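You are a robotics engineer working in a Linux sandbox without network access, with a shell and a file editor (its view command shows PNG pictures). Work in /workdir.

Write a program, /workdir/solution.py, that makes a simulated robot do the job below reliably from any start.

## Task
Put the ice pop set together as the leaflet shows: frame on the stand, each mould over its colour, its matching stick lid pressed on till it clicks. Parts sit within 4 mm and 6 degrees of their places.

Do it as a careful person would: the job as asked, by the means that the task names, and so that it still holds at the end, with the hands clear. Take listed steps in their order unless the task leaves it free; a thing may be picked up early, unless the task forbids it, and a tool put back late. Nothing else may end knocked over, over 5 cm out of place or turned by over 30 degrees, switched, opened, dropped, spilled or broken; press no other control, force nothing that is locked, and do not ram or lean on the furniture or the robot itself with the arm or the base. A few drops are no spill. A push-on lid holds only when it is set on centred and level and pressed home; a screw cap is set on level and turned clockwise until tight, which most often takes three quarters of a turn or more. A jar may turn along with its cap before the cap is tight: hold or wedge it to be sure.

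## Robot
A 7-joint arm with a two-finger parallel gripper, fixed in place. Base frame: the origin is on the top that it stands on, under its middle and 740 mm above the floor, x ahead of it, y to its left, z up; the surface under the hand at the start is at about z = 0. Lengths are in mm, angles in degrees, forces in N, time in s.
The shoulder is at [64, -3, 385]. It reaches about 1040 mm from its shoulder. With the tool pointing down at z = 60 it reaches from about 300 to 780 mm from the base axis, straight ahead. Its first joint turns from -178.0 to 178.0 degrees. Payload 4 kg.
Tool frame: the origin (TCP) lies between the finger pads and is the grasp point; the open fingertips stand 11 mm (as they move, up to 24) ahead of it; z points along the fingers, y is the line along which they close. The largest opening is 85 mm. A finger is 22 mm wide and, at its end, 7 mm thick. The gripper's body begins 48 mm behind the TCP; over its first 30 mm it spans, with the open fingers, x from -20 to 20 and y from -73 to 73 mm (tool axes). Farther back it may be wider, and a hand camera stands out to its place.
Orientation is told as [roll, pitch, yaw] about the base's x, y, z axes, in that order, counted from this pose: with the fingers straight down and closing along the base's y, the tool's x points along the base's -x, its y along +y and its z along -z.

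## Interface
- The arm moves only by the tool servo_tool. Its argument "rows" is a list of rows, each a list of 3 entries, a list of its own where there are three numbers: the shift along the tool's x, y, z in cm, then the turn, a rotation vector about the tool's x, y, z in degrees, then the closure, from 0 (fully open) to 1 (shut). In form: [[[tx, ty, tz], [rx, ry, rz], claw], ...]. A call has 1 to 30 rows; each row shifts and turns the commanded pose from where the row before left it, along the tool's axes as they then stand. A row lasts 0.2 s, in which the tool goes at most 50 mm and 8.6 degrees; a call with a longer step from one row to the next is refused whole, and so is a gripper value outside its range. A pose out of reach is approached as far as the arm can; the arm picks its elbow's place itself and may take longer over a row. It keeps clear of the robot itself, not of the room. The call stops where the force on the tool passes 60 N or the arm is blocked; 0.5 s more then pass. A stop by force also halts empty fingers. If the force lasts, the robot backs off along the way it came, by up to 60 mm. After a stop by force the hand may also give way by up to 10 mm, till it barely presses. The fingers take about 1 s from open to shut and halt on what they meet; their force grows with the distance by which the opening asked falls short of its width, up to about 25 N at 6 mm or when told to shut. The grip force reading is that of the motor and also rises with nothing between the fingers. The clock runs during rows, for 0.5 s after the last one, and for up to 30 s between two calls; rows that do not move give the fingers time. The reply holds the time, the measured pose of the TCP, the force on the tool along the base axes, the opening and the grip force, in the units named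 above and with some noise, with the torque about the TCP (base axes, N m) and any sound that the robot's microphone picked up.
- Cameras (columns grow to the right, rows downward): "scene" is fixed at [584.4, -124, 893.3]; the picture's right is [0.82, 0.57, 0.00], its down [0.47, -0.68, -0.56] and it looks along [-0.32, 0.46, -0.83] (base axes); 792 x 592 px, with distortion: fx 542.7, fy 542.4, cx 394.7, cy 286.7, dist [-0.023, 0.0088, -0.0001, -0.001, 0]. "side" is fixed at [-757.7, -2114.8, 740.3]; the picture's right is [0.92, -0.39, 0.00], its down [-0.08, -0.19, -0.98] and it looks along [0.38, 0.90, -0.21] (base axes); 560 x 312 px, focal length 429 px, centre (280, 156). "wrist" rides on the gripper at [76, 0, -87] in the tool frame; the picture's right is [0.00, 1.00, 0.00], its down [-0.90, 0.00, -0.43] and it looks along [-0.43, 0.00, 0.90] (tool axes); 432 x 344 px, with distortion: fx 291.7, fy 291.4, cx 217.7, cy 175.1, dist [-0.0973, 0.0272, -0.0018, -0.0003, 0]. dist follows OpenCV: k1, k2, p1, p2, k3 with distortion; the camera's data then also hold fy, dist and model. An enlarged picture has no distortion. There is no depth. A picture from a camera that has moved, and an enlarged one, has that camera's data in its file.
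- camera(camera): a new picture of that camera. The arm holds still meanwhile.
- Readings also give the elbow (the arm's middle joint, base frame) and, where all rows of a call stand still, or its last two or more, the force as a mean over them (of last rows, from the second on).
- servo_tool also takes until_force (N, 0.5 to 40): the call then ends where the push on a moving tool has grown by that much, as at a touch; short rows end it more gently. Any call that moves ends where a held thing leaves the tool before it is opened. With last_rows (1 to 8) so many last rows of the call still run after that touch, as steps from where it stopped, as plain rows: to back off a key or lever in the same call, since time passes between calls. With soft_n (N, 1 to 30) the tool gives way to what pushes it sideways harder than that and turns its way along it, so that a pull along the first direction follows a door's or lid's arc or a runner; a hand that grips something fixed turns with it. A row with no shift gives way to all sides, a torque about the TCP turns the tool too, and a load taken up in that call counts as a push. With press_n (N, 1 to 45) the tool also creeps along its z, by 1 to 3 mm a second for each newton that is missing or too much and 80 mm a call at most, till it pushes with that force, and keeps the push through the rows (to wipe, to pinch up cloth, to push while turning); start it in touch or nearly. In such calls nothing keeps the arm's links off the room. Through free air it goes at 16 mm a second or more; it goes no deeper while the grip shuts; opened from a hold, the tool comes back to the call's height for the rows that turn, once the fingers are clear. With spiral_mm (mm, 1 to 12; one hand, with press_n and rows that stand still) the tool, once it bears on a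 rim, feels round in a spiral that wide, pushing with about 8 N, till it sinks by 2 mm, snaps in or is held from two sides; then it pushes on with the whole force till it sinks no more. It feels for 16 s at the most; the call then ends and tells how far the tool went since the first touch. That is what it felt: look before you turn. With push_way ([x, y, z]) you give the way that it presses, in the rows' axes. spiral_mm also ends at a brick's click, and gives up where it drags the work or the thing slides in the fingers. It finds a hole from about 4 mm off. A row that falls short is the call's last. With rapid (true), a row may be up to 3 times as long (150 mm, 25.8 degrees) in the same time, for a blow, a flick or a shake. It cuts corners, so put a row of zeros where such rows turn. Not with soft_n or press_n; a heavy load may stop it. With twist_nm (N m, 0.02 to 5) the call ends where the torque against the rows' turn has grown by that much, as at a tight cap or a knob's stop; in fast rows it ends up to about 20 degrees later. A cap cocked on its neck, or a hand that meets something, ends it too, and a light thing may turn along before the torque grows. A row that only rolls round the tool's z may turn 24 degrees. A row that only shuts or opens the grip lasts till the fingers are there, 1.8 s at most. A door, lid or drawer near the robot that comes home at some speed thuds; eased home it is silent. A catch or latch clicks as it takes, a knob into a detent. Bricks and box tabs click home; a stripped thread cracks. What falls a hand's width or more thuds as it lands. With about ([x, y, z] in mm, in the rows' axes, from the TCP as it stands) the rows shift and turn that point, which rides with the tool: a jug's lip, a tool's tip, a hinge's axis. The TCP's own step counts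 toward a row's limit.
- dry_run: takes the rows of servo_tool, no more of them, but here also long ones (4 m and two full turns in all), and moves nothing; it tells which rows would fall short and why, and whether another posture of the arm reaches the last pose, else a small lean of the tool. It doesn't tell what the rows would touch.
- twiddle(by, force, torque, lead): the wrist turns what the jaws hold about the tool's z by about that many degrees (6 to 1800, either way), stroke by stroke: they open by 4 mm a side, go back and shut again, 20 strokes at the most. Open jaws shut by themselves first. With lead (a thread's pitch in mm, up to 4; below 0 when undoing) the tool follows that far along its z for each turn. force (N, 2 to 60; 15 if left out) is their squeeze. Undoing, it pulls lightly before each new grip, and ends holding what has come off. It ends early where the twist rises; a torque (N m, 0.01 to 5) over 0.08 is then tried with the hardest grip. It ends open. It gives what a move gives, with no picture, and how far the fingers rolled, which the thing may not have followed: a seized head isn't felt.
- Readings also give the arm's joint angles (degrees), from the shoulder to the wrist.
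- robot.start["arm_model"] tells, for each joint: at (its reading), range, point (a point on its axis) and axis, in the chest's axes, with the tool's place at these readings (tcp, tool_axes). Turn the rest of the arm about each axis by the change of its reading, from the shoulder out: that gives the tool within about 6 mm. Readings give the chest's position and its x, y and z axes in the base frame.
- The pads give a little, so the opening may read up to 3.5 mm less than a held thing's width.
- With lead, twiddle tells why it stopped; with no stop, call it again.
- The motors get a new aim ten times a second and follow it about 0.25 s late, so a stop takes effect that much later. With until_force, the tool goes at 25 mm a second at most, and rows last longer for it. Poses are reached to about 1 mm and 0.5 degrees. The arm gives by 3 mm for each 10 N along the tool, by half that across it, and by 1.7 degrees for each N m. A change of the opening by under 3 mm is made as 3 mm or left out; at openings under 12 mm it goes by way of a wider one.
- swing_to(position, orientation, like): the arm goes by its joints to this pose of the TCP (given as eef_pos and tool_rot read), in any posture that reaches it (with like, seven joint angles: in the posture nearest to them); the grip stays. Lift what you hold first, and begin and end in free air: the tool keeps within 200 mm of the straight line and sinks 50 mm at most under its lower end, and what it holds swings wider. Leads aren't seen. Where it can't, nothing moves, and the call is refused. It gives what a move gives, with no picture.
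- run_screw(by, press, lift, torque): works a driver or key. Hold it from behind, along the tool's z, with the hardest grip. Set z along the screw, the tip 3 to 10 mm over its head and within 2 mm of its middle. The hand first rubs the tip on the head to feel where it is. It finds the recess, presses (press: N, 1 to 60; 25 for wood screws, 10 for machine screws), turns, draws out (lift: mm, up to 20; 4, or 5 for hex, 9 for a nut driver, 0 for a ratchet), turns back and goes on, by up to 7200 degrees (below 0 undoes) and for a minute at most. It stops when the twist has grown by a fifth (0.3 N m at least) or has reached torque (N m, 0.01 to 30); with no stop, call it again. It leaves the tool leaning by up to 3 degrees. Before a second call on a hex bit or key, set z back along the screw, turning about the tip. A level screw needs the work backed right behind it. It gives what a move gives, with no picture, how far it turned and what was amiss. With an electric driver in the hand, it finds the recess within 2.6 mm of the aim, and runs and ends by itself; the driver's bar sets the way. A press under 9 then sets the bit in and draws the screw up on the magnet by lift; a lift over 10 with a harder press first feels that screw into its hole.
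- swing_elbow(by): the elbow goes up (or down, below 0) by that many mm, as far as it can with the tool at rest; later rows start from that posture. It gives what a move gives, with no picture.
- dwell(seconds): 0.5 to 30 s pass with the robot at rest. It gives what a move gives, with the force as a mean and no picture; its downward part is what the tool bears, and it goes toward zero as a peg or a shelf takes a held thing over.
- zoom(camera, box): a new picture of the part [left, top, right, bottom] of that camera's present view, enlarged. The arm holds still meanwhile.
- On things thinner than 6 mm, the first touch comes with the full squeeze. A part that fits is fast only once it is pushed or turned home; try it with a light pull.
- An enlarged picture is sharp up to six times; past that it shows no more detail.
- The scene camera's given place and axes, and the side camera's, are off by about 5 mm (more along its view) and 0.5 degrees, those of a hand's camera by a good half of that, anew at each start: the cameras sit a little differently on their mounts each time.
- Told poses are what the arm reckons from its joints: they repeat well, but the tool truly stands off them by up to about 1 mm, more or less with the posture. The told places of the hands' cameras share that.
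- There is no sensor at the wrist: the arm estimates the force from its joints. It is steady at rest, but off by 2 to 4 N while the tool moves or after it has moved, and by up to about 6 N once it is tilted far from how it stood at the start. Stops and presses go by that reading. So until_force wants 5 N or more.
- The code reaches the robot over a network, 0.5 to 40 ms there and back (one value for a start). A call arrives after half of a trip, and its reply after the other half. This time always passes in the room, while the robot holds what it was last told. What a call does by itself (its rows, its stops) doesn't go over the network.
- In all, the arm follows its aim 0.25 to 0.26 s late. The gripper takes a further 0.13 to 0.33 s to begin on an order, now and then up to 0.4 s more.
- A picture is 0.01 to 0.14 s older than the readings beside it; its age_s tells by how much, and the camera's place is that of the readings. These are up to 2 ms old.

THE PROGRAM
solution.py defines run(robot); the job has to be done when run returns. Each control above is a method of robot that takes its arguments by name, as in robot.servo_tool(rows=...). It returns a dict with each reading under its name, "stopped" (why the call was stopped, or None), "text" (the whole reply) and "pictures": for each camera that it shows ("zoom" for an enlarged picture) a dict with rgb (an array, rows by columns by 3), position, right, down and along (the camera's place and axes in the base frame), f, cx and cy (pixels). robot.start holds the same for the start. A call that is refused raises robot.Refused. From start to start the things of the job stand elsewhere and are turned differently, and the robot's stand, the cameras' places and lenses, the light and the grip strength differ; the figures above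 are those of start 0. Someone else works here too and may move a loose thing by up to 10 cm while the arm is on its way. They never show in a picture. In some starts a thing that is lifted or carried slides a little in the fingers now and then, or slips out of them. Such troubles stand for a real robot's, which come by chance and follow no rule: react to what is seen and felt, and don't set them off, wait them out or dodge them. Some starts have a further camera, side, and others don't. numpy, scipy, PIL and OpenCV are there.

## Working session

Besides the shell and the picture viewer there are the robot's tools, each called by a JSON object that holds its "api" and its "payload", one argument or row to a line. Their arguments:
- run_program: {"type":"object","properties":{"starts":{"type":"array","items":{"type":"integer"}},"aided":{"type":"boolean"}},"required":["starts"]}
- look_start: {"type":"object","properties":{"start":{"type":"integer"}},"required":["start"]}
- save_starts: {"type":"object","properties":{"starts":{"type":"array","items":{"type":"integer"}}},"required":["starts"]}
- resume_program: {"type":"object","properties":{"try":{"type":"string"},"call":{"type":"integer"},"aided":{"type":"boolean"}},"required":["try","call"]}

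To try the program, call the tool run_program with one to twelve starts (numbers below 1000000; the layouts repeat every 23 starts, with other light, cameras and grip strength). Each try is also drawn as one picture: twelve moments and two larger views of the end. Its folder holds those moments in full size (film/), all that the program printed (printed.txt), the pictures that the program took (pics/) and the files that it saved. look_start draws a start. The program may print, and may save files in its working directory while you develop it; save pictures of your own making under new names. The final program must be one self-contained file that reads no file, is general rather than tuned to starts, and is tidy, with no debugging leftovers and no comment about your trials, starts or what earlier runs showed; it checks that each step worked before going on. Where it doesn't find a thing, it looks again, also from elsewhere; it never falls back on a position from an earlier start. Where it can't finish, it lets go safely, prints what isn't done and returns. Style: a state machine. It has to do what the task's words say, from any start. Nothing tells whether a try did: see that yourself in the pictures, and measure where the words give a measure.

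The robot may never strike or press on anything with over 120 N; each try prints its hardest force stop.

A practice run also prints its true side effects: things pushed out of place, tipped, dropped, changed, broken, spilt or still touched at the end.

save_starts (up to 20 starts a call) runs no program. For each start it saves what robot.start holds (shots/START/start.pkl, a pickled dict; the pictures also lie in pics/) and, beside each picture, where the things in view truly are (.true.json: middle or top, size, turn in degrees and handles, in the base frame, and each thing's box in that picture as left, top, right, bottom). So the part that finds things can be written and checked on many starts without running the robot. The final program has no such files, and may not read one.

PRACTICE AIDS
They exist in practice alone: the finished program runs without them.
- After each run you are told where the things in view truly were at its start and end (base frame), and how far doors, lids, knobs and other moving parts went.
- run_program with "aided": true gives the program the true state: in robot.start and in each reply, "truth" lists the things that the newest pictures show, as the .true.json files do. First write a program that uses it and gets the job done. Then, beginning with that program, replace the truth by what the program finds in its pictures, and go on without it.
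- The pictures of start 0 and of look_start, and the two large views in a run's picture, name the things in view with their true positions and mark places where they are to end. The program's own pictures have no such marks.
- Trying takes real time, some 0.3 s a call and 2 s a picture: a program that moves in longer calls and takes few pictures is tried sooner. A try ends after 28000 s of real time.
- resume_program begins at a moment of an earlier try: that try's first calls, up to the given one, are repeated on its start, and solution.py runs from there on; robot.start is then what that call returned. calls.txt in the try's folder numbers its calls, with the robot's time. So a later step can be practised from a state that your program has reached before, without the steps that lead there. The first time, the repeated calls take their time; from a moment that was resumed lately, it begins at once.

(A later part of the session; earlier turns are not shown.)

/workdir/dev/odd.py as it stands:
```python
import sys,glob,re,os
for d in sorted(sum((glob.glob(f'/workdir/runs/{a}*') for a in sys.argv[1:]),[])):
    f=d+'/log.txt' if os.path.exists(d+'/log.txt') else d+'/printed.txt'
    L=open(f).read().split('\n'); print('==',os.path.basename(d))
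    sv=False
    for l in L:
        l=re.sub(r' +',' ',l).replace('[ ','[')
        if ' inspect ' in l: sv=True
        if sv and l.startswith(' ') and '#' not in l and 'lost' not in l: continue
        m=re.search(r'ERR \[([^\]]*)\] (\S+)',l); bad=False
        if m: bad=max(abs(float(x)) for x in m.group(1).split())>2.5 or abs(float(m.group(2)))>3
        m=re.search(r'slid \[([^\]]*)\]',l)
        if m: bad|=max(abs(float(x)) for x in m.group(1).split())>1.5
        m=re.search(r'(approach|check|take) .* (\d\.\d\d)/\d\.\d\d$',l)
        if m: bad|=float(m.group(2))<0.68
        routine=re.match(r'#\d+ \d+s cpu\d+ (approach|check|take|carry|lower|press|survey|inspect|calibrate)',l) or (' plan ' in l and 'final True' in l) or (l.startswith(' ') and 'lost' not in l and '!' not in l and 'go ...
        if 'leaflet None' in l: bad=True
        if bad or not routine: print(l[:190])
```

```bash
cd /workdir; python dev/odd.py 033_start1 2>/dev/null | grep -v "stops so far" | cut -c1-200 | sed -n 38,120p; echo; grep -n -E "^ ?#(49[5-9]|50[0-9]|51[0-2]) " runs/033_start1/log.txt | cut -c1-420
```

```text
 #510 ! stopped in row 7: the force on the tool passed its limit at 60 N (the readings are from after the stop); the commanded pose is now the measured one {'the wrist leant on something, up
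 #510 ! move off [-1.7 0.4 2. ] 0.4 joints [8.4, 72.3, 36.0, 45.2, -26.0, 109.2, 35.1] F [0.9 0.1 -0.1]
choose: stopped in row 7: the force on the tool passed its limit at 60 N (the readings are from after the stop)
#517 626s cpu1 review stand [274.8 220. 21.9 0. 0.1 -89.9] true [275.0, 220.0, 43.0] frame [275.6 221.4 72.2] y90.0 t0.2 ERR [0.6 1.4 0.2] 0.0 tilt 0
#529 634s cpu1 choose orange lid [445.6 -15. 65.9] y96.1 t0.0 ERR [0.6 0. -0.1] 0.1 tilt 0 0.19/1.00 0.11/1.00 0.92/1.00
carry: INJECTED drop of purple lid at row 13 of 29
#595 716s cpu1 review stand [274.8 220. 21.9 0. 0.1 -89.9] true [275.0, 220.0, 43.0] frame [275.7 220.9 72.2] y90.0 t0.0 ERR [0.7 0.9 0.2] -0.0 tilt 0
#607 724s cpu1 choose purple lid [400.9 107.6 32.9] y-144.7 t107.0 ERR [0.9 -0.4 -0.1] 0.3 tilt 107 0.78/1.00 0.00/0.76 0.78/1.00
 #607 ! FORCED drag purple lid [400.9 107.6 32.9] y-144.7 t107.0 ERR [0.9 -0.4 -0.1] 0.3 tilt 107
#615 740s cpu0 drag purple lid tool [458. 144. 99.] axis [0. -0.01 -1. ]
#628 751s cpu1 choose purple lid [405. 108.9 32.9] y-138.8 t107.1 ERR [1. -0.1 -0.1] 0.2 tilt 107 0.19/0.91 0.85/1.00 0.84/1.00
#629 751s cpu7 plan purple lid w12 lean90 open34 c216 final False [474. 334. 29.]
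 #640 ! move off [-0.8 0.7 0.9] 0.4 joints [70.7, 53.8, 49.1, 104.7, -71.5, 36.1, 49.5] F [-0.3 -1.9 -1.3]
carry: stopped in row 11: the held thing left the tool
#648 785s cpu1 review stand [274.8 220. 21.9 0. 0.1 -89.9] true [275.0, 220.0, 43.0] frame [275.4 220.8 72.2] y90.1 t0.0 ERR [0.4 0.8 0.2] 0.1 tilt 0
#660 797s cpu1 choose purple lid [523.6 364.8 22. ] y-70.9 t64.1 ERR [0.6 -0.2 -0. ] 0.1 tilt 64 0.26/1.00 0.26/0.93 0.04/1.00
carry: INJECTED drop of green lid at row 19 of 30
#726 867s cpu1 review stand [274.8 220. 21.9 0. 0.1 -89.9] true [275.0, 220.0, 43.0] frame [275.4 220.9 72.4] y89.9 t0.1 ERR [0.4 -0.1 0.4] -0.1 tilt 0
 #726 ! twisted [-61.9, 94.7, -137.1, 130.5, -129.4, -88.2, 165.4] [243.0, -378.0, 355.1]
#740 882s cpu2 choose green lid [517.1 240.3 39.5] y-81.6 t108.8 ERR [0.1 0.3 -0.5] 0.4 tilt 108 0.11/1.00 0.05/1.00 0.00/0.00
 #740 ! FORCED drag green lid [517.1 240.3 39.5] y-81.6 t108.8 ERR [0.1 0.3 -0.5] 0.4 tilt 108
drag: the fingers met something on the way to the green lid
#755 904s cpu1 review stand [274.8 220. 21.9 0. 0.1 -89.9] true [275.0, 220.0, 43.0] frame [275.2 220.5 72.6] y89.9 t0.1 ERR [0.2 -0.5 0.6] -0.1 tilt 0
 #755 ! twisted [-62.2, 94.7, -136.9, 130.8, -129.3, -87.8, 165.5] [241.1, -379.0, 354.9]
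#769 920s cpu2 choose green lid [515.8 238. 39.5] y-84.3 t108.2 ERR [-0.2 0. 0.5] 0.7 tilt 107 0.10/0.98 0.07/1.00 0.85/1.00
 #770 ! DRY 25 rows row 22, 23, 24, 25 (row 22: joint 6, 7 at its end (1 is at the shoulder); short by 18.0 mm and 7.0 degrees; another posture of the arm reaches the last pose)
 #771 ! DRY 25 rows row 22, 23, 24, 25 (row 22: joint 6, 7 at its end (1 is at the shoulder); short by 18.0 mm and 7.0 degrees; another posture of the arm reaches the last pose)
 #772 ! DRY 25 rows row 22, 23, 25 (row 22: joint 6, 7 at its end (1 is at the shoulder); short by 12.0 mm and 5.0 degrees; another posture of the arm reaches the last pose)
 #773 ! DRY 25 rows row 22, 23, 25 (row 22: joint 6, 7 at its end (1 is at the shoulder); short by 12.0 mm and 5.0 degrees; another posture of the arm reaches the last pose)
#774 920s cpu6 plan green lid w12 lean75 open34 c199 final False [474. 334. 29.]
#792 956s cpu1 plan green lid w26 lean75 open62 c103 final False [239. 288. 115.]
 #805 ! move off [13.2 -10.1 -0.7] 7.0 joints [65.9, 66.4, -37.2, 82.1, -133.0, -117.5, 175.5] F [-0.2 1.2 -1.17]
carry: the arm did not get to its pose
 #807 ! DRY 4 rows row 2, 3, 4 (row 2: joint 6, 7 at its end (1 is at the shoulder); short by 10.0 mm and 2.0 degrees; another posture of the arm reaches the last pose)
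carry: there is no free way
#808 974s cpu0 replan green lid w26 lean75 open62 c14 final False [239. 288. 115.]
 #809 ! DRY 4 rows row 2, 3, 4 (row 2: joint 6, 7 at its end (1 is at the shoulder); short by 11.0 mm and 2.0 degrees; another posture of the arm reaches the last pose)
carry: there is no free way
#810 975s cpu5 replan green lid w26 lean75 open62 c98 final False [474. 334. 29.]
lower: the green lid slipped out
#824 1006s cpu1 review stand [274.8 220. 21.9 0. 0.1 -89.9] true [275.0, 220.0, 43.0] frame [275. 220.7 72.6] y89.9 t0.0 ERR [-0. -0.3 0.6] -0.1 tilt 0
 #824 ! twisted [117.5, -97.0, 38.0, 132.1, -132.2, -91.8, 163.0] [259.1, -368.1, 337.9]
 #827 ! DRY 17 rows row 16, 17 (row 16: joint 1 at its end (1 is at the shoulder); short by 6.0 mm and 0.0 degrees; another posture of the arm reaches the last pose)
 #828 ! DRY 17 rows row 16, 17 (row 16: joint 1 at its end (1 is at the shoulder); short by 28.0 mm and 1.0 degrees; another posture of the arm reaches the last pose)
 #829 ! DRY 20 rows row 15, 16, 17, 18, 19, 20 (row 15: joint 1 at its end (1 is at the shoulder); short by 19.0 mm and 1.0 degrees; another posture of the arm reaches the last pose)
 #836 ! DRY 7 rows row 2, 3, 4, 5, 6, 7 (row 2: joint 1 at its end (1 is at the shoulder); short by 5.0 mm and 4.0 degrees; another posture of the arm reaches the last pose)
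 #837 ! DRY 5 rows row 2, 3, 4, 5 (row 2: joint 1 at its end (1 is at the shoulder); short by 17.0 mm and 7.0 degrees; another posture of the arm reaches the last pose)
 #838 ! DRY 12 rows row 5, 6, 7, 8, 9, 10, 11, 12 (row 5: joint 1 at its end (1 is at the shoulder); short by 5.0 mm and 7.0 degrees; another posture of the arm reaches the last pose)
 #839 ! DRY 11 rows row 7, 8, 9, 10, 11 (row 7: joint 1 at its end (1 is at the shoulder); short by 2.0 mm and 4.0 degrees; another posture of the arm reaches the last pose)
 #840 ! DRY 8 rows row 2, 3, 4, 5, 6, 7, 8 (row 2: joint 1 at its end (1 is at the shoulder); short by 3.0 mm and 2.0 degrees; another posture of the arm reaches the last pose)
 #841 ! DRY 17 rows row 11, 12, 13, 15 (row 11: joint 1 at its end (1 is at the shoulder); short by 2.0 mm and 4.0 degrees; another posture of the arm reaches the last pose)
 #842 ! DRY 7 rows row 2, 3, 4, 5, 6, 7 (row 2: joint 1 at its end (1 is at the shoulder); short by 5.0 mm and 4.0 degrees; another posture of the arm reaches the last pose)
 #843 ! DRY 5 rows row 2, 3, 4, 5 (row 2: joint 1 at its end (1 is at the shoulder); short by 17.0 mm and 7.0 degrees; another posture of the arm reaches the last pose)
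 #844 ! DRY 12 rows row 5, 6, 7, 8, 9, 10, 11, 12 (row 5: joint 1 at its end (1 is at the shoulder); short by 5.0 mm and 7.0 degrees; another posture of the arm reaches the last pose)
 #845 ! DRY 11 rows row 7, 8, 9, 10, 11 (row 7: joint 1 at its end (1 is at the shoulder); short by 2.0 mm and 4.0 degrees; another posture of the arm reaches the last pose)
 #846 ! DRY 8 rows row 2, 3, 4, 5, 6, 7, 8 (row 2: joint 1 at its end (1 is at the shoulder); short by 3.0 mm and 2.0 degrees; another posture of the arm reaches the last pose)
 #847 ! DRY 17 rows row 11, 12, 13, 15, 17 (row 11: joint 1 at its end (1 is at the shoulder); short by 2.0 mm and 4.0 degrees; another posture of the arm reaches the last pose)
 #849 ! DRY 4 rows row 2, 3, 4 (row 2: joint 1 at its end (1 is at the shoulder); short by 13.0 mm and 3.0 degrees; another posture of the arm reaches the last pose)
 #853 ! DRY 7 rows row 2, 3, 4, 5, 6, 7 (row 2: joint 1 at its end (1 is at the shoulder); short by 9.0 mm and 7.0 degrees; another posture of the arm reaches the last pose)
 #854 ! DRY 5 rows row 1, 2, 3, 4, 5 (row 1: joint 1 at its end (1 is at the shoulder); short by 7.0 mm and 3.0 degrees; another posture of the arm reaches the last pose)
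 #855 ! DRY 12 rows row 3, 4, 5, 6, 7, 8, 9, 10, 11, 12 (row 3: joint 1 at its end (1 is at the shoulder); short by 3.0 mm and 5.0 degrees; another posture of the arm reaches the last pose)
 #856 ! DRY 12 rows row 5, 6, 7, 8, 9, 10, 11 (row 5: joint 1 at its end (1 is at the shoulder); short by 2.0 mm and 3.0 degrees; another posture of the arm reaches the last pose)
 #857 ! DRY 8 rows row 2, 3, 4, 5, 6, 7, 8 (row 2: joint 1 at its end (1 is at the shoulder); short by 11.0 mm and 6.0 degrees; another posture of the arm reaches the last pose)
 #858 ! DRY 17 rows row 7, 8, 10, 12, 14, 17 (row 7: joint 1 at its end (1 is at the shoulder); short by 1.0 mm and 3.0 degrees; another posture of the arm reaches the last pose)
 #859 ! DRY 7 rows row 2, 3, 4, 5, 6, 7 (row 2: joint 1 at its end (1 is at the shoulder); short by 9.0 mm and 7.0 degrees; another posture of the arm reaches the last pose)
 #860 ! DRY 5 rows row 1, 2, 3, 4, 5 (row 1: joint 1 at its end (1 is at the shoulder); short by 7.0 mm and 3.0 degrees; another posture of the arm reaches the last pose)
 #861 ! DRY 12 rows row 3, 4, 5, 6, 7, 8, 9, 10, 11, 12 (row 3: joint 1 at its end (1 is at the shoulder); short by 3.0 mm and 5.0 degrees; another posture of the arm reaches the last pose)
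 #862 ! DRY 12 rows row 5, 6, 7, 8, 9, 10, 11 (row 5: joint 1 at its end (1 is at the shoulder); short by 2.0 mm and 3.0 degrees; another posture of the arm reaches the last pose)
 #863 ! DRY 8 rows row 2, 3, 4, 5, 6, 7, 8 (row 2: joint 1 at its end (1 is at the shoulder); short by 11.0 mm and 6.0 degrees; another posture of the arm reaches the last pose)
 #864 ! DRY 17 rows row 7, 8, 10, 12, 14 (row 7: joint 1 at its end (1 is at the shoulder); short by 1.0 mm and 3.0 degrees; another posture of the arm reaches the last pose)
 #868 ! DRY 10 rows row 4, 5, 6, 7, 8, 9, 10 (row 4: joint 1 at its end (1 is at the shoulder); short by 14.0 mm and 2.0 degrees; another posture of the arm reaches the last pose)
 #869 ! DRY 8 rows row 4, 5, 6, 7, 8 (row 4: joint 1 at its end (1 is at the shoulder); short by 37.0 mm and 2.0 degrees; another posture of the arm reaches the last pose)
 #870 ! DRY 6 rows row 6 (row 6: joint 1 at its end (1 is at the shoulder); short by 31.0 mm and 4.0 degrees; another posture of the arm reaches the last pose)
 #871 ! DRY 9 rows row 6, 7, 8, 9 (row 6: joint 1 at its end (1 is at the shoulder); short by 13.0 mm and 3.0 degrees; another posture of the arm reaches the last pose)
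 #872 ! DRY 12 rows row 4, 5, 6, 7, 8, 9, 10, 11, 12 (row 4: joint 1 at its end (1 is at the shoulder); short by 10.0 mm and 2.0 degrees; another posture of the arm reaches the last pose)
 #873 ! DRY 9 rows row 7, 8, 9 (row 7: joint 1 at its end (1 is at the shoulder); short by 26.0 mm and 7.0 degrees; another posture of the arm reaches the last pose)
 #876 ! twisted [107.0, -52.0, 68.6, 99.4, -131.8, -100.4, 106.9] [164.9, -310.8, 648.0]
 #879 ! DRY 24 rows row 17, 18, 19, 20, 21, 22, 23, 24 (row 17: joint 1 at its end (1 is at the shoulder); short by 35.0 mm and 1.0 degrees; another posture of the arm reaches the last pose)
 #880 ! DRY 29 rows row 16, 17, 18, 19, 20, 21, 22, 23, 24, 25, 26, 27, 28, 29 (row 16: joint 1 at its end (1 is at the shoulder); short by 17.0 mm and 1.0 degrees; another posture of the ar
 #881 ! DRY 21 rows row 19, 20, 21 (row 19: joint 1 at its end (1 is at the shoulder); short by 15.0 mm and 1.0 degrees; another posture of the arm reaches the last pose)
 #882 ! DRY 22 rows row 17, 18, 19, 20, 21, 22 (row 17: joint 1 at its end (1 is at the shoulder); short by 37.0 mm and 1.0 degrees; another posture of the arm reaches the last pose)
 #883 ! DRY 16 rows row 9, 10, 11, 12, 13, 14, 15, 16 (row 9: joint 1 at its end (1 is at the shoulder); short by 57.0 mm and 4.0 degrees; another posture of the arm reaches the last pose)
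 #884 ! DRY 22 rows row 19, 20, 21, 22 (row 19: joint 1 at its end (1 is at the shoulder); short by 37.0 mm and 4.0 degrees; another posture of the arm reaches the last pose)

134:#499 605s cpu1 review stand [274.8 220.   21.9   0.    0.1 -89.9] true [275.0, 220.0, 43.0] frame [275.7 220.6  72.2] y90.0 t0.2 ERR [0.7 0.6 0.2] -0.0 tilt 0
```

```bash
cd /workdir; wc -l src/*.py; cat src/60_job.py
```

```text
  154 src/00_head.py
  185 src/10_shapes.py
  360 src/20_vision.py
  208 src/30_arm.py
  211 src/40_world.py
  256 src/50_plan.py
  460 src/60_job.py
 1834 total

# --------------------------------------------------------------------------- the state machine

MOST_SETBACKS = 12      # for one part
SNAP_LIMIT = 52.0       # the hardest press on a lid
IN_JAWS = (2, 0.3, 4, 0.3, 2, 0.3)      # spreads for a held part, in the tool's axes
SLID_IN_JAWS = (6, 0.3, 6, 0.3, 8, 0.3)


class Job:
    """Each state is a method that returns the next one; a Setback leads to recover."""

    def __init__(self, robot):
        self.robot, self.arm, self.world = robot, Arm(robot), World()
        self.cameras = {"wrist": Camera(), "scene": Camera()}
        self.eye = inverse(self.arm.T) @ told_place(robot.start["pictures"]["wrist"])
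        self.first_views = [self.view_of(robot.start, name) for name in self.cameras]
        self.part = self.move = self.origin = None
        self.held = self.held_bias = None       # the held part's pose in the tool's axes
        self.tries = self.inspections = self.setbacks = 0

    def run(self):
        state = self.unwind
        while state is not None:
            try:
                state = state()
            except (Setback, self.robot.Refused) as setback:
                print(f"{state.__name__}: {setback}")
                self.setbacks += 1
                state = self.recover if self.setbacks < 80 else None
        left = [part.name for part in self.world.parts if not part.done or part.T is None]
        print("Not done: " + ", ".join(left) if left else "The ice pop set is put together.")

    # ---- looking and travelling

    def view_of(self, reply, camera):
        """The hand camera's place is reckoned from the tool's, so that what it sees agrees with the fingers."""
        picture = reply["pictures"][camera]
        told = self.arm.T @ self.eye if camera == "wrist" else told_place(picture)
        return View(picture, self.cameras[camera], told, self.arm.screens())

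    def look(self, camera="wrist"):
        view = self.view_of(self.robot.camera(camera=camera), camera)
        if self.held is not None:
            self.part.T = self.arm.T @ self.held
        if camera == "wrist" and self.world.board is not None:
            self.world.notice_changes(view, None if self.held is None else self.part)
        return view

    def airspace(self):
        """What the empty hand keeps clear of: all that is known, and wherever a part could have been put."""
        return self.world.obstacles() + [Box((-2000, -2000, 0), (2000, 2000, HIGHEST_PART))]

    def way_to(self, target):
        """The legs of a free way that the arm can follow, or None."""
        if self.held is None:
            opening = round(max(self.arm.width, WIDEST * (1 - self.arm.claw)))
            legs = route(self.arm.aim, target, hand_skin(opening), self.airspace())
        else:
            skin = loaded_skin(self.part.shape, inverse(self.held), self.move.grip.width)
            legs = route(self.arm.aim, target, skin, self.world.obstacles(self.part))
        return legs if legs is not None and self.arm.reaches(legs) else None

    def go_to_any(self, targets):
        """Go to the first of some poses to which there is a way; tells whether there was one."""
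        for target in itertools.islice(targets, 6):
            legs = self.way_to(target)
            if legs is not None:
                for leg in legs:
                    self.arm.move(leg)
                return True
        return False

    def travel(self, target):
        if not self.go_to_any([target]):
            raise Setback("there is no free way")

    def untwist(self):
        """Should the elbow have sunk, go up to the middle of the arm's range and bring it back on top."""
        arm = self.arm
        if arm.is_twisted():
            azimuth = np.clip(posture(arm.aim)[0], -60, 60)
            high = self.go_to_any(pose_of(azimuth, radius, height, 0, 0, 0) for height in (450, 380) for radius in (400, 500))
            if high and arm.is_twisted():
                arm.raise_elbow()

    def aimed(self, point, distance, lean, spin):
        """A tool pose from which the hand camera sees a point well above the fingers."""
        T = pose_of(heading(point - SHOULDER), 0, 0, *lean, spin)
        T[:3, 3] = point - T[:3, :3] @ apply(self.eye, distance * unit(np.array([0, -0.14, 1])))
        return T

    def is_free(self, T):
        return strain(T) < math.inf and clearance(apply(T, hand_skin(85)), self.airspace()) > 15

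    def look_around(self, point, distance, count, part=None):
        """Views of a point from different sides."""
        poses = [self.aimed(point, distance, lean, spin) for lean in LEANS for spin in range(-100, 101, 40)]
        around = point + Box((-15, -15, 0), (15, 15, 30)).corners()
        screens = [box for box in self.world.obstacles(part) if 8 < box.distance(point) < 300]
        options = []
        for T in poses:
            eye = (T @ self.eye)[:3, 3]
            slant = angle_between(eye - point, UP)
            if slant < 60 and strain(T) < math.inf:
                options.append((strain(T) + 0.4 * max(slant, 15) + 60 * hidden_by(screens, eye, around).mean(), T, eye))
        views = []

        def cost(option):
            alike = sum(max(0, 36 - angle_between(option[2] - point, view.eye - point)) for view in views)
            return option[0] + 3 * alike + 0.08 * gap(option[1], self.arm.aim)[1]

        self.arm.claw = 0.0
        for _ in range(count):
            self.untwist()
            if self.go_to_any(T for _, T, _ in sorted(options, key=cost) if self.is_free(T)):
                views.append(self.look())
        return views

    def sweep(self, part):
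        """Wide views: of where the part last was, from the scene camera, then of all the table."""
        if part.last is not None:
            yield from self.look_around(part.middle() * (1, 1, 0) + (0, 0, 50), 380, 1, part)
        yield self.look("scene")
        for x, y in ((0, 0), (0, 300), (0, -300), (200, 450), (-220, 400), (0, 550), (-250, 100), (220, -350)):
            yield from self.look_around(apply(self.world.board, (x, y, 30)), 480, 1, part)
        yield self.look("scene")

    def hints(self, part, view):
        """Places at which a view suggests a part."""
        if part is self.world.frame:
            fits = [self.world.fit(part, T, [view], LOOSE, 12)
                    for z in (28, 60) for T in frame_guesses(view, z, self.world.board[:3, 3])[:3]]
            best = max(fits, key=lambda fit: fit.points)
            return [best.T[:3, 3]] if best.support > 0.35 else []
        spots = [(view.on_level(pixel, 45), area) for pixel, area in self.world.stain(part, view).blobs]
        return [point for point, area in spots if point is not None and 250 < area / view.scale(point) ** 2 < 7000
                and (np.abs(apply(inverse(self.world.board), point)[:2]) < (420, 650)).all()][:2]

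    def search(self, part):
        tried = []
        for view in self.sweep(part):
            for hint in self.hints(part, view):
                if sum(np.linalg.norm(hint - other) < 50 for other in tried) < 2:
                    tried.append(hint)
                    views = self.look_around(hint, 330 if part is self.world.frame else 250, 3, part)
                    if len(views) > 1 and any(self.world.recognise(part, views, anyhow) for anyhow in (False, True)):
                        return True
        return False

    # ---- getting to know the table

    def unwind(self):
        """Rise, and roll the wrist back towards the middle of its range."""
        arm, spin = self.arm, posture(self.arm.aim)[5]
        if abs(spin) > 120 and spin * arm.joints[6] < 0:
            spin -= math.copysign(360, spin)
        risen = lifted(arm.aim, max(0.0, 340 - arm.aim[2, 3]))
        unwound = pose(rotation_of((0, 0, np.clip(spin, -90, 90) - spin)) @ risen[:3, :3], risen[:3, 3])
        arm.move(glide(arm.aim, risen, 40) + glide(risen, unwound, 40))
        return self.find_stand

    def find_stand(self):
        world, views, self.first_views = self.world, self.first_views, []
        for azimuth in (35, 0, 70, -35, -70, None):
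            for view in views:
                T, slots = find_stand(view, STAND_TOP)
                if T is not None:
                    world.stand, world.stand_pose = Stand(slots), T
                    world.lay_out()
                    return self.calibrate
            if azimuth is not None:
                self.arm.move(swing(self.arm.aim, pose_of(azimuth, 370, 380, 0, 0, 0)))
                views = [self.look(name) for name in self.cameras]
        return None

    def calibrate(self):
        """Views of the stand with the hand turned and leant tell where the hand camera truly sits."""
        world, views, first = self.world, [], self.world.stand_pose
        for lean, spin in (((0, 0), 80), ((28, 8), 20), ((0, 8), -70), ((-28, 8), -10)):
            poses = (self.aimed(world.stand_pose[:3, 3], distance, lean, spin) for distance in (260, 300, 350))
            if self.go_to_any(filter(self.is_free, poses)):
                views.append(self.look())
        sightings = [(T, slots) for T, slots in (find_stand(view, STAND_TOP) for view in views) if T is not None]
        if sightings:
            world.stand_pose, world.stand = sightings[0][0], Stand(sightings[0][1])
        T, support = calibrate(self.cameras["wrist"], world.stand, world.stand_pose, views)
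        if len(views) < 3 or support < 0.6:
            self.cameras["wrist"].mount = np.eye(4)
            raise Setback("the stand's patches were not made out")
        world.stand_pose = T
        if gap(T, first)[0] < 30:       # else the stand has been moved and no longer tells where the board is
            world.lay_out()
        return self.survey

    def survey(self):
        world, views = self.world, []
        for x, y, distance, count in ((40, -230, 380, 2), (105, 0, 330, 2), (-40, 290, 400, 2), (130, 330, 420, 2)):
            views += self.look_around(apply(world.board, (x, y, 45)), distance, count)
        leaflet = find_leaflet(views, world.board @ shift(x=208))
        world.leaflet = leaflet.T if leaflet.support > 0.4 else None
        for part in (world.frame, *world.lids.values(), *world.moulds.values()):
            world.recognise(part, views[2:4] if part is world.frame else views)
        return self.choose

    # ---- one part after the other

    def choose(self):
        """Find what is lost, then take up the first part that is not in its place and not hemmed in by others."""
        world = self.world
        if world.stand_in_doubt:
            return self.review
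        for part in world.parts:
            if part.T is None and part.setbacks < MOST_SETBACKS:
                self.part = part
                part.setbacks += 0.25 if self.search(part) else MOST_SETBACKS / 2
                part.done = part.done and world.in_place(part)
                return self.choose
        for part in sorted(world.parts, key=lambda part: (part.shape is LID, part.hemmed_in)):
            base = world.base(part)
            if not part.done and part.setbacks < MOST_SETBACKS and (base is None or base.done):
                self.part = part
                return self.plan
        return self.inspect

    def review(self):
        """See whether the stand has been moved."""
        world = self.world
        views = self.look_around(apply(world.stand_pose, (0, 0, 40)), 400, 2)
        if views and not world.follow_stand(views, widely=True) and world.frame.done:
            world.frame.lose()
        world.stand_in_doubt = False
        return self.choose

    def plan(self):
        part = self.part
        if self.world.in_place(part):
            part.done = True
            return self.choose
        self.untwist()
        self.move = Planner(self.world, part).next_move()
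        if self.move is None:
            return self.drag
        if not self.within_reach(self.move):
            part.failed_picks.append(self.move.pick)
            part.setbacks += 0.25
            return self.choose
        return self.approach

    def within_reach(self, move):
        """Whether the arm can go through with a move, from the posture that it has."""
        coming = route(self.arm.aim, backed(move.pick, HOVER), hand_skin(move.opening), self.airspace())
        place = move.target @ move.grip.T
        return coming is not None and self.arm.reaches([*coming, [move.pick], *move.legs, [place], [lifted(place, 90)]])

    def drag(self):
        """Draw a part that no grip can take into the open, with the shut fingers, and look for it anew."""
        arm, part = self.arm, self.part
        part.setbacks += 1.5
        stroke = Planner(self.world, part).drag()
        part.hemmed_in = stroke is None
        if stroke is None:
            raise Setback(f"no way to move the {part.name} was found")
        start, end = stroke
        part.failed_picks.append(start)
        arm.close()
        self.travel(backed(start, HOVER))
        arm.move(glide(arm.aim, backed(start, 10), 10))
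        if not arm.feel_down(lifted(start, -OVERSHOOT), 2 * OVERSHOOT):
            raise Setback(f"the fingers met something on the way to the {part.name}")
        arm.bear_down(glide(arm.aim, lifted(end, arm.aim[2, 3] - end[2, 3]), 4), 7)
        arm.back_off(backed(arm.aim, HOVER))
        part.lose()
        return self.choose

    def approach(self):
        """Come over the part and make sure that it is still there."""
        part, move = self.part, self.move
        self.arm.claw = 1 - move.opening / WIDEST
        self.travel(backed(move.pick, HOVER))
        view = self.look()
        if any(other.T is None and other.setbacks < MOST_SETBACKS for other in self.world.parts):
            return self.choose
        fit = self.world.fit(part, part.T, [view], EXACT)
        if fit.support < 0.5:
            fit = self.world.fit(part, part.T, [view], ROUGH)
            if fit.support < 0.8:
                raise Setback(f"the {part.name} is not where it was")
        distance, angle = gap(fit.T, part.T)
        move.pick, part.T = fit.T @ inverse(part.T) @ move.pick, fit.T
        if distance > 4 or angle > 5:
            part.setbacks += 0.25
            return self.choose
        return self.take

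    def take(self):
        arm, part, move = self.arm, self.part, self.move
        arm.open(move.opening)
        arm.move(glide(arm.aim, backed(move.pick, HOVER - 10), 10))
        if not arm.feel_down(move.pick, 3):
            raise Setback(f"the fingers met something on the way to the {part.name}")
        error = inverse(arm.T) @ move.pick
        arm.close()
        askew = gap(move.pick, part.T @ move.grip.T)[1] > 6         # then the jaws may hold it across its corners
        if not max(move.grip.width - 4.5, 1.2) < arm.width < move.grip.width + (9 if askew else 2.5):
            raise Setback(f"the jaws did not close on the {part.name}")
        self.origin, self.tries = part.T, 0
        if part.home is None:
            part.home = part.T
        self.held = shift(error[0, 3], 0, error[2, 3]) @ turn(y=vector_of(error[:3, :3])[1]) @ inverse(move.grip.T)
        fit = self.fit_in_hand(self.look(), self.held, IN_JAWS)
        bias = inverse(fit.T) @ arm.T @ self.held
        plausible = fit.support > 0.75 and np.less(gap(fit.T, arm.T @ self.held), (4, 2)).all()
        self.held_bias = bias if plausible else np.eye(4)
        return self.carry

    def fit_in_hand(self, view, held, spread):
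        return self.world.fit(self.part, self.arm.T @ held, [view], spread, 6, self.arm.T[:3, :3])

    def sight_held(self, view):
        """Bring up to date the held part's pose, for it may have slid or turned between the pads."""
        fit = self.fit_in_hand(view, self.held, IN_JAWS)
        if fit.support < 0.7 or not self.move.grip.firm:
            pinch = shift(z=fingertip(self.arm.width) - 8)
            guesses = [shift(x=x, z=z) @ pinch @ turn(y=angle) @ inverse(pinch) @ self.held
                       for x in (-14, 0, 14) for z in (-8, 0, 8, 16) for angle in range(-75, 76, 15)]
            slid = max((self.fit_in_hand(view, guess, SLID_IN_JAWS) for guess in guesses), key=merit)
            if slid.support > 0.88 and slid.points > 1.6 * fit.points:
                fit = slid
        if fit.support > 0.5:
            self.held = inverse(self.arm.T) @ fit.T @ self.held_bias
        self.part.T = self.arm.T @ self.held

    def seat(self):
        """The tool's pose with the held part at its target."""
        return self.move.target @ inverse(self.held)

    def carry(self):
        """Bring the part over its target, and look at both. If the stand is not there, put the part back."""
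        world, part, move, rise = self.world, self.part, self.move, self.part.shape.entry + 12
        self.travel(lifted(self.seat(), rise))
        view = self.look()
        before = self.seat()
        self.sight_held(view)
        if move.final:
            if not world.follow_stand([view]):
                world.stand_in_doubt = True
                self.move = dataclasses.replace(move, target=self.origin, final=False)
                return self.carry
            move.target = nearest_twin(world.goal(part), move.target)
        width = move.grip.width
        if gap(before, self.seat())[1] > 6 and Planner(world, part).effort(self.seat(), width, width, rise) == math.inf:
            raise Setback(f"the {part.name} has turned in the jaws")
        self.arm.move(glide(self.arm.aim, lifted(self.seat(), rise - 4), 10))
        return self.lower

    def lower(self):
        arm, part, seat, final = self.arm, self.part, self.seat(), self.move.final
        slack = {FRAME: 4.5, MOULD: 14, LID: 5.5}[part.shape] if final else 25
        bottom, arm.heard = lifted(seat, -OVERSHOOT), ""
        down = arm.feel_down(bottom, slack + OVERSHOOT)
        if not down and self.holds():
            arm.bear_down([arm.aim] * 2, 9, spiral_mm=4)
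            down = arm.T[2, 3] < seat[2, 3] + 1
            down = down or arm.feel_down(lifted(arm.aim, bottom[2, 3] - arm.aim[2, 3]), slack + OVERSHOOT)
        if not self.holds():
            raise Setback(f"the {part.name} slipped out")
        if not down and "snap" not in arm.heard:
            raise Setback(f"the {part.name} did not go down to its place")
        return self.press if final and part.shape is LID else self.release

    def holds(self):
        return self.held is not None and self.arm.width > max(self.move.grip.width - 6, 1.2)

    def press(self):
        """Press the lid in small steps until it clicks, keeping the yielding arm on its line."""
        arm = self.arm
        line, start, free = arm.T[:3, 3].copy(), arm.aim, min(arm.force[2], 3.0)
        while "snap" not in arm.heard and arm.force[2] - free < SNAP_LIMIT and arm.aim[2, 3] > line[2] - 36:
            if arm.send([shift(*0.7 * (line - arm.T[:3, 3])[:2], -2.5) @ arm.aim]):
                break
        eased = lifted(start, arm.T[2, 3] + 0.5 - start[2, 3])
        arm.send(glide(arm.aim, eased, 8))
        return self.release

    def release(self):
        arm, part, move = self.arm, self.part, self.move
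        part.T, part.clicked, self.held = move.target, "snap" in arm.heard, None
        part.setbacks += 0.5
        arm.open(max(move.grip.width, arm.width - 2) + RELEASE_GAP)
        arm.move(glide(arm.aim, backed(arm.aim, HOVER + 5), 25))
        return self.check

    def check(self):
        """See where the part has come to rest."""
        part = self.part
        view = self.look()
        fit = None if part.T is None else self.world.fit(part, part.T, [view], EXACT)
        if fit is None or fit.support < 0.5:
            raise Setback(f"the {part.name} is not as it was set down")
        part.T = fit.T
        return self.choose

    def recover(self):
        """After a setback: go on with what is still held; else let go, rise and look anew."""
        arm, part = self.arm, self.part
        if part is not None:
            part.setbacks += 1
            self.world.stand_in_doubt = True
        if self.holds():
            self.tries += 1
            if self.tries < 5:
                arm.back_off(lifted(arm.aim, 12))
                return self.carry if self.tries == 1 else self.replan
            arm.feel_down(lifted(arm.aim, -arm.aim[2, 3]), 0)
        if self.held is not None:
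            part.T, self.held = arm.T @ self.held, None
        elif self.move is not None and gap(arm.T, self.move.pick)[0] < HOVER - 5:
            part.failed_picks.append(self.move.pick)
        if arm.claw == 1:
            arm.open(arm.width + RELEASE_GAP)
        if arm.aim[2, 3] < 170:
            arm.send(glide(arm.aim, backed(arm.aim, min(70, 180 - arm.aim[2, 3])), 25))
        if part is None:
            return self.unwind if self.setbacks < 4 else None
        part.lose()
        return self.choose

    def replan(self):
        """The held part will not go to its target: leave it where it can be taken anew."""
        move, planner = self.move, Planner(self.world, self.part)
        picks = [(0, Grip(inverse(self.held), move.grip.width, 0, False), self.arm.aim, move.opening)]
        self.move = ((self.tries == 2 and planner.onwards(picks)) or planner.laid_down(picks)
                     or dataclasses.replace(move, target=self.origin, final=False))
        return self.carry

    def inspect(self):
        """A last look at the whole set."""
        world = self.world
        self.inspections += 1
        views = self.look_around(apply(world.stand_pose, (0, 0, 70)), 320, 3)
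        if views:
            world.follow_stand(views, widely=True)
        doubtful = False
        for part in world.parts:
            if part.done and part.T is not None and not world.covered(part):
                fit = world.fit(part, part.T, views, ROUGH, 4)
                if fit.support > 0.45:
                    part.T = fit.T
                if fit.support <= 0.45 or not world.in_place(part, 4, 6):
                    part.lose()
            doubtful |= part.done and part.T is None
        return self.choose if doubtful and self.inspections < 3 else self.withdraw

    def withdraw(self):
        self.travel(pose_of(heading(self.world.stand_pose[:3, 3] - SHOULDER), 420, 330, 0, 0, 0))


def run(robot):
    Job(robot).run()
```

```bash
cd /workdir; cat src/00_head.py src/30_arm.py
```

```text
"""Put the ice pop set together: frame on the stand, moulds over their colours, lids clicked on.

Parts are found by fitting their shapes to the cameras' pictures. The hand camera is calibrated on
the stand's colour patches. A planner picks grips that the arm can reach without touching anything;
a part that cannot go to its place in one grip is first set down nearby and taken anew.
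Lengths are in mm, angles in degrees, forces in N. Poses are 4 x 4 matrices in the base frame.
"""
import dataclasses
import functools
import itertools
import math

import cv2
import numpy as np
from scipy.spatial.transform import Rotation

# ------------------------------------------------------------------------------------ geometry

UP = np.array([0.0, 0.0, 1.0])
TOOL_DOWN = np.diag([-1.0, 1.0, -1.0])


def pose(rotation=None, position=(0, 0, 0)):
    T = np.eye(4)
    if rotation is not None:
        T[:3, :3] = rotation
    T[:3, 3] = position
    return T


def shift(x=0.0, y=0.0, z=0.0):
    return pose(None, (x, y, z))


def rotation_of(vector):
    return cv2.Rodrigues(np.radians(np.asarray(vector, float)))[0]


def vector_of(rotation):
    return Rotation.from_matrix(rotation).as_rotvec(degrees=True)


def turn(x=0.0, y=0.0, z=0.0):
    return pose(rotation_of((x, y, z)))


def nudge(step):
    """The small motion given by three shifts and a rotation vector."""
    return pose(rotation_of(step[3:]), step[:3])


def inverse(T):
    return pose(T[:3, :3].T, -T[:3, :3].T @ T[:3, 3])


def apply(T, points):
    return np.asarray(points, float) @ T[:3, :3].T + T[:3, 3]


def unit(v):
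    return v / (np.linalg.norm(v, axis=-1, keepdims=True) + 1e-12)


def wrap(angle):
    return (angle + 180.0) % 360.0 - 180.0


def angle_between(a, b):
    return math.degrees(math.acos(max(-1.0, min(1.0, float(unit(a) @ unit(b))))))


def heading(v):
    return math.degrees(math.atan2(v[1], v[0]))


def towards(azimuth):
    return np.array([math.cos(math.radians(azimuth)), math.sin(math.radians(azimuth)), 0.0])


def gap(A, B):
    """Distance and angle between two poses."""
    cosine = (np.trace(A[:3, :3].T @ B[:3, :3]) - 1) / 2
    return np.linalg.norm(A[:3, 3] - B[:3, 3]), math.degrees(math.acos(max(-1.0, min(1.0, cosine))))


def levelled(T):
    """The pose with its z axis made upright."""
    return pose(rotation_of((0, 0, heading(T[:3, 0]))), T[:3, 3])


def nearest_twin(T, other):
    """All parts look the same after half a turn: the one of the two poses that is nearer to other."""
    return T if T[:3, 0] @ other[:3, 0] >= 0 else T @ turn(z=180)


class Box:
    """A block between two corners, given in the axes of a pose."""

    def __init__(self, low, high, T=None):
        low, high = np.asarray(low, float), np.asarray(high, float)
        self.half = (high - low) / 2
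        self.T = (np.eye(4) if T is None else T) @ pose(None, (low + high) / 2)

    def moved(self, T):
        return Box(-self.half, self.half, T @ self.T)

    def local(self, points):
        return (points - self.T[:3, 3]) @ self.T[:3, :3]

    def distance(self, points):
        beyond = np.abs(self.local(points)) - self.half
        return np.linalg.norm(np.maximum(beyond, 0), axis=-1) + np.minimum(beyond.max(axis=-1), 0)

    def hides(self, eye, points, margin=1.0):
        """Which of the points have this block between them and the eye."""
        start = self.local(eye)
        way = self.local(points) - start
        way[np.abs(way) < 1e-9] = 1e-9
        a, b = (-self.half - margin - start) / way, (self.half + margin - start) / way
        enter, leave = np.minimum(a, b).max(axis=1), np.maximum(a, b).min(axis=1)
        return (enter < leave) & (leave > 0) & (enter < 1 - 2 * margin / np.linalg.norm(way, axis=1))

    def corners(self):
        return apply(self.T, np.array(list(itertools.product((-1, 1), repeat=3))) * self.half)

    def skin(self, spacing):
        """Points that cover the block's surface."""
        axes = [np.linspace(-h, h, max(2, math.ceil(2 * h / spacing) + 1)) for h in self.half]
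        grid = np.stack(np.meshgrid(*axes, indexing="ij"), axis=-1).reshape(-1, 3)
        return apply(self.T, grid[(np.abs(grid) >= self.half - 1e-6).any(axis=1)])


def hidden_by(boxes, eye, points):
    hidden = np.zeros(len(points), bool)
    for box in boxes:
        hidden |= box.hides(eye, points)
    return hidden



def clearance(points, boxes, enough=20.0):
    """The least distance between the points and the blocks; more than enough is not told apart."""
    least, low, high = enough, points.min(axis=0), points.max(axis=0)
    for box in boxes:
        middle, extent = box.T[:3, 3], np.abs(box.T[:3, :3]) @ box.half + least
        if (middle + extent > low).all() and (middle - extent < high).all():
            near = points[points[:, 2] < middle[2] + extent[2]]
            near = near[(np.abs(near - middle) < extent).all(axis=1)]
            if len(near):
                least = min(least, box.distance(near).min())
                if least < 0:
                    break
    return least


# ------------------------------------------------------------------------ the hand and the arm

SHOULDER = np.array([60.0, 0.0, 385.0])
UPPER_ARM, FOREARM, HAND_LENGTH = 421.0, 314.0, 309.5
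WIDEST = 85.3
MOST_ROWS = 30          # in one call


class Setback(Exception):
    """A step did not work; the state machine recovers and tries anew."""


def fingertip(width):
    """How far the fingertips stand ahead of the TCP."""
    return math.sqrt(57 ** 2 - (width / 2 - 5) ** 2) - 32.4


def finger_boxes(width):
    """The fingers and the palm at an opening, in the tool's axes."""
    tip, inner = fingertip(width), width / 2
    knee, root = np.array([0, inner + 26, tip - 52]), np.array([0, 63, -88])
    link = pose(rotation_of((heading((knee - root)[1:]), 0, 0)), root)
    finger = [Box((-11, inner, tip - 38), (11, inner + 7, tip)),
              Box((-7.5, inner + 7, tip - 42), (7.5, inner + 14, tip - 6.5)),
              Box((-19, inner, tip - 60), (19, inner + 32, tip - 40)),
              Box((-14, -6, -6), (14, np.linalg.norm(knee - root), 6), link)]
    return finger + [box.moved(turn(z=180)) for box in finger] + [Box((-20, -36, -85), (20, 36, -48))]


@functools.cache
def hand_skin(width):
    """Points that cover the whole hand with its camera, in the tool's axes."""
    body = [Box((-38, -42, -140), (38, 42, -80)), Box((-40, -40, -250), (40, 40, -140)),
            Box((-54, -15, -122), (-32, 15, -82)), Box((66, -14, -115), (100, 14, -80)),
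            Box((35, -48, -175), (80, 48, -125))]
    wrist = 65 * unit(Box((-1, -1, -1), (1, 1, 1)).skin(0.5)) - HAND_LENGTH * UP
    return np.vstack([box.skin(7.5 if box.half.min() < 5 else 13) for box in finger_boxes(width)]
                     + [box.skin(20) for box in body] + [wrist])


def wrist_of(T):
    """The wrist's place from the shoulder."""
    return T[:3, 3] - HAND_LENGTH * T[:3, 2] - SHOULDER


def elbow_of(wrist):
    """The elbow's highest place from the shoulder."""
    span = np.linalg.norm(wrist)
    along = min(UPPER_ARM, (UPPER_ARM ** 2 - FOREARM ** 2 + span ** 2) / (2 * span))
    return unit(wrist) * along + unit(UP - wrist * wrist[2] / span ** 2) * math.sqrt(UPPER_ARM ** 2 - along ** 2)


def posture(T):
    """A tool pose in the arm's terms: the wrist's azimuth and radius, the TCP's height, the tool's
    lean about two level axes, and its spin, which is zero with the camera on the far side."""
    wrist = wrist_of(T)
    rotation = rotation_of((0, 0, -heading(wrist))) @ T[:3, :3]
    lean = unit(np.cross(-UP, rotation[:, 2])) * angle_between(-UP, rotation[:, 2])
    spin = heading(rotation_of(-lean) @ rotation[:, 0])
    return np.array([heading(wrist), math.hypot(*wrist[:2]), T[2, 3], lean[0], lean[1], spin])


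def pose_of(azimuth, radius, height, lean_x, lean_y, spin):
    """The tool pose that belongs to a posture."""
    T = turn(z=azimuth) @ turn(lean_x, lean_y) @ turn(z=spin + 180) @ pose(TOOL_DOWN)
    T[:3, 3] = SHOULDER + radius * towards(azimuth) + HAND_LENGTH * T[:3, 2]
    T[2, 3] = height
    return T


def strain(T):
    """How awkward a tool pose is for the arm; infinite where it is out of reach."""
    wrist = wrist_of(T)
    span = np.linalg.norm(wrist)
    if not 250 < span < 727 or math.hypot(*wrist[:2]) < 170 or abs(heading(wrist)) > 100:
        return math.inf
    spin = abs(posture(T)[5])
    if angle_between(wrist - elbow_of(wrist), T[:3, 2]) > 108 or spin > 135:
        return math.inf
    return 0.4 * max(0, span - 695) + 0.3 * max(0, 270 - span) + 0.02 * spin + 0.3 * max(0, spin - 100)


def lifted(T, rise):
    return shift(z=rise) @ T


def backed(T, distance):
    """A tool pose drawn back as nearly upwards as it can go without the open jaws moving along their line."""
    return shift(*distance * unit(UP - T[2, 1] * T[:3, 1])) @ T


def glide(A, B, step, turn_step=7.5):
    """Poses on a straight line from A to B."""
    distance, angle = gap(A, B)
    count = max(1, math.ceil(distance / step), math.ceil(angle / turn_step))
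    way, spin = B[:3, 3] - A[:3, 3], vector_of(A[:3, :3].T @ B[:3, :3])
    return [pose(A[:3, :3] @ rotation_of(spin * k / count), A[:3, 3] + way * k / count) for k in range(1, count + 1)]


def swing(A, B, step=40.0, turn_step=7.5):
    """Poses from A to B on which the wrist goes round the shoulder and does not wind up."""
    start, end = posture(A), posture(B)
    count = 4
    while True:
        poses = [pose_of(*(start + (end - start) * k / count)) for k in range(count + 1)]
        longest = np.max([np.divide(gap(a, b), (step, turn_step)) for a, b in itertools.pairwise(poses)])
        if longest <= 1:
            return poses[1:]
        count = math.ceil(count * longest)


class Arm:
    """The robot's motions. aim is the commanded pose and T the measured one."""

    def __init__(self, robot):
        self.robot, self.claw, self.heard = robot, 0.0, ""
        self.read(robot.start)
        self.aim = self.T

    def read(self, reply):
        rotation = Rotation.from_euler("xyz", reply["tool_rot"], degrees=True).as_matrix()
        self.T = pose(rotation @ TOOL_DOWN, reply["eef_pos"])
        self.width, self.joints, self.elbow = reply["grip_width"], reply["joint angles"], reply["elbow"]
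        self.force = np.array(reply.get("mean force", reply["force"]), float)
        self.heard += str(reply.get("heard", ""))
        self.reply = reply

    def rows(self, poses):
        steps = [inverse(A) @ B for A, B in itertools.pairwise([self.aim, *poses])]
        return [[(step[:3, 3] / 10).tolist(), vector_of(step[:3, :3]).tolist(), self.claw] for step in steps]

    def reaches(self, legs):
        """Whether the arm, from the posture that it has, can follow these runs of poses."""
        stride = math.ceil(sum(map(len, legs)) / (MOST_ROWS - len(legs)))
        poses = [T for leg in legs for T in leg[::-stride][::-1]]
        return not poses or "would fall short" not in self.robot.dry_run(rows=self.rows(poses))

    def send(self, poses, **options):
        """Go through the poses; tells whether the motion was stopped on the way."""
        for first in range(0, len(poses), MOST_ROWS):
            batch = poses[first:first + MOST_ROWS]
            self.read(self.robot.servo_tool(rows=self.rows(batch), **options))
            self.aim = self.T if self.reply["stopped"] else batch[-1]
            if self.reply["stopped"]:
                return True
        return False

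    def move(self, poses):
        """A motion through free air."""
        trust = 0.7 if gap(self.aim, poses[-1])[0] > 100 else 0.3
        stopped = self.send(poses)
        if not stopped and not self.has_arrived():
            stopped = self.send([self.aim] * 3)
        if stopped or not self.has_arrived():
            self.aim = self.T
            raise Setback((self.reply["stopped"] or "the arm did not get to its pose").split(";")[0])
        drift = vector_of(self.aim[:3, :3].T @ self.T[:3, :3])
        self.aim = pose(self.aim[:3, :3] @ rotation_of(0.25 * drift),
                        self.aim[:3, 3] + trust * (self.T[:3, 3] - self.aim[:3, 3]))

    def is_twisted(self):
        """Whether the elbow has sunk to one side."""
        return self.elbow[2] < SHOULDER[2] + elbow_of(wrist_of(self.T))[2] - 150

    def raise_elbow(self):
        attitude = Rotation.from_matrix(self.aim[:3, :3] @ TOOL_DOWN).as_euler("xyz", degrees=True)
        like = [heading(self.aim[:3, 3] - SHOULDER), 20, 0, 95, 0, 65, 0]
        self.read(self.robot.swing_to(position=self.aim[:3, 3].tolist(), orientation=attitude.tolist(), like=like))
        self.aim = self.T

    def has_arrived(self):
        return np.less(gap(self.aim, self.T), (4, 2)).all()

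    def feel_down(self, target, slack):
        """Go down to a pose until a touch; tells whether the tool came within slack of its height.

        The force reading may deceive, so an early touch counts only if the tool stops there twice.
        """
        touch = math.inf
        while self.send(glide(self.aim, target, 5.0), until_force=7) and self.T[2, 3] - target[2, 3] > slack:
            if self.T[2, 3] > touch - 1.5 or "left the tool" in self.reply["stopped"]:
                return False
            touch = self.T[2, 3]
        return True

    def bear_down(self, poses, force, **options):
        """Go through the poses while pushing downwards with a force."""
        self.send(poses, press_n=force, push_way=(self.aim[:3, :3].T @ -UP).tolist(), **options)
        self.aim = self.T

    def back_off(self, target):
        """Come out of a touch, in which the commanded pose may have drifted from aim."""
        self.send(glide(self.aim, target, 15))
        self.aim = self.T

    def open(self, width):
        self.claw = float(np.clip(1 - width / WIDEST, 0, 1))
        if abs(self.width - width) > 2:
            self.send([self.aim])

    def close(self):
        self.claw = 1.0
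        self.send([self.aim])

    def screens(self):
        return [box.moved(self.T) for box in finger_boxes(self.width)]
```

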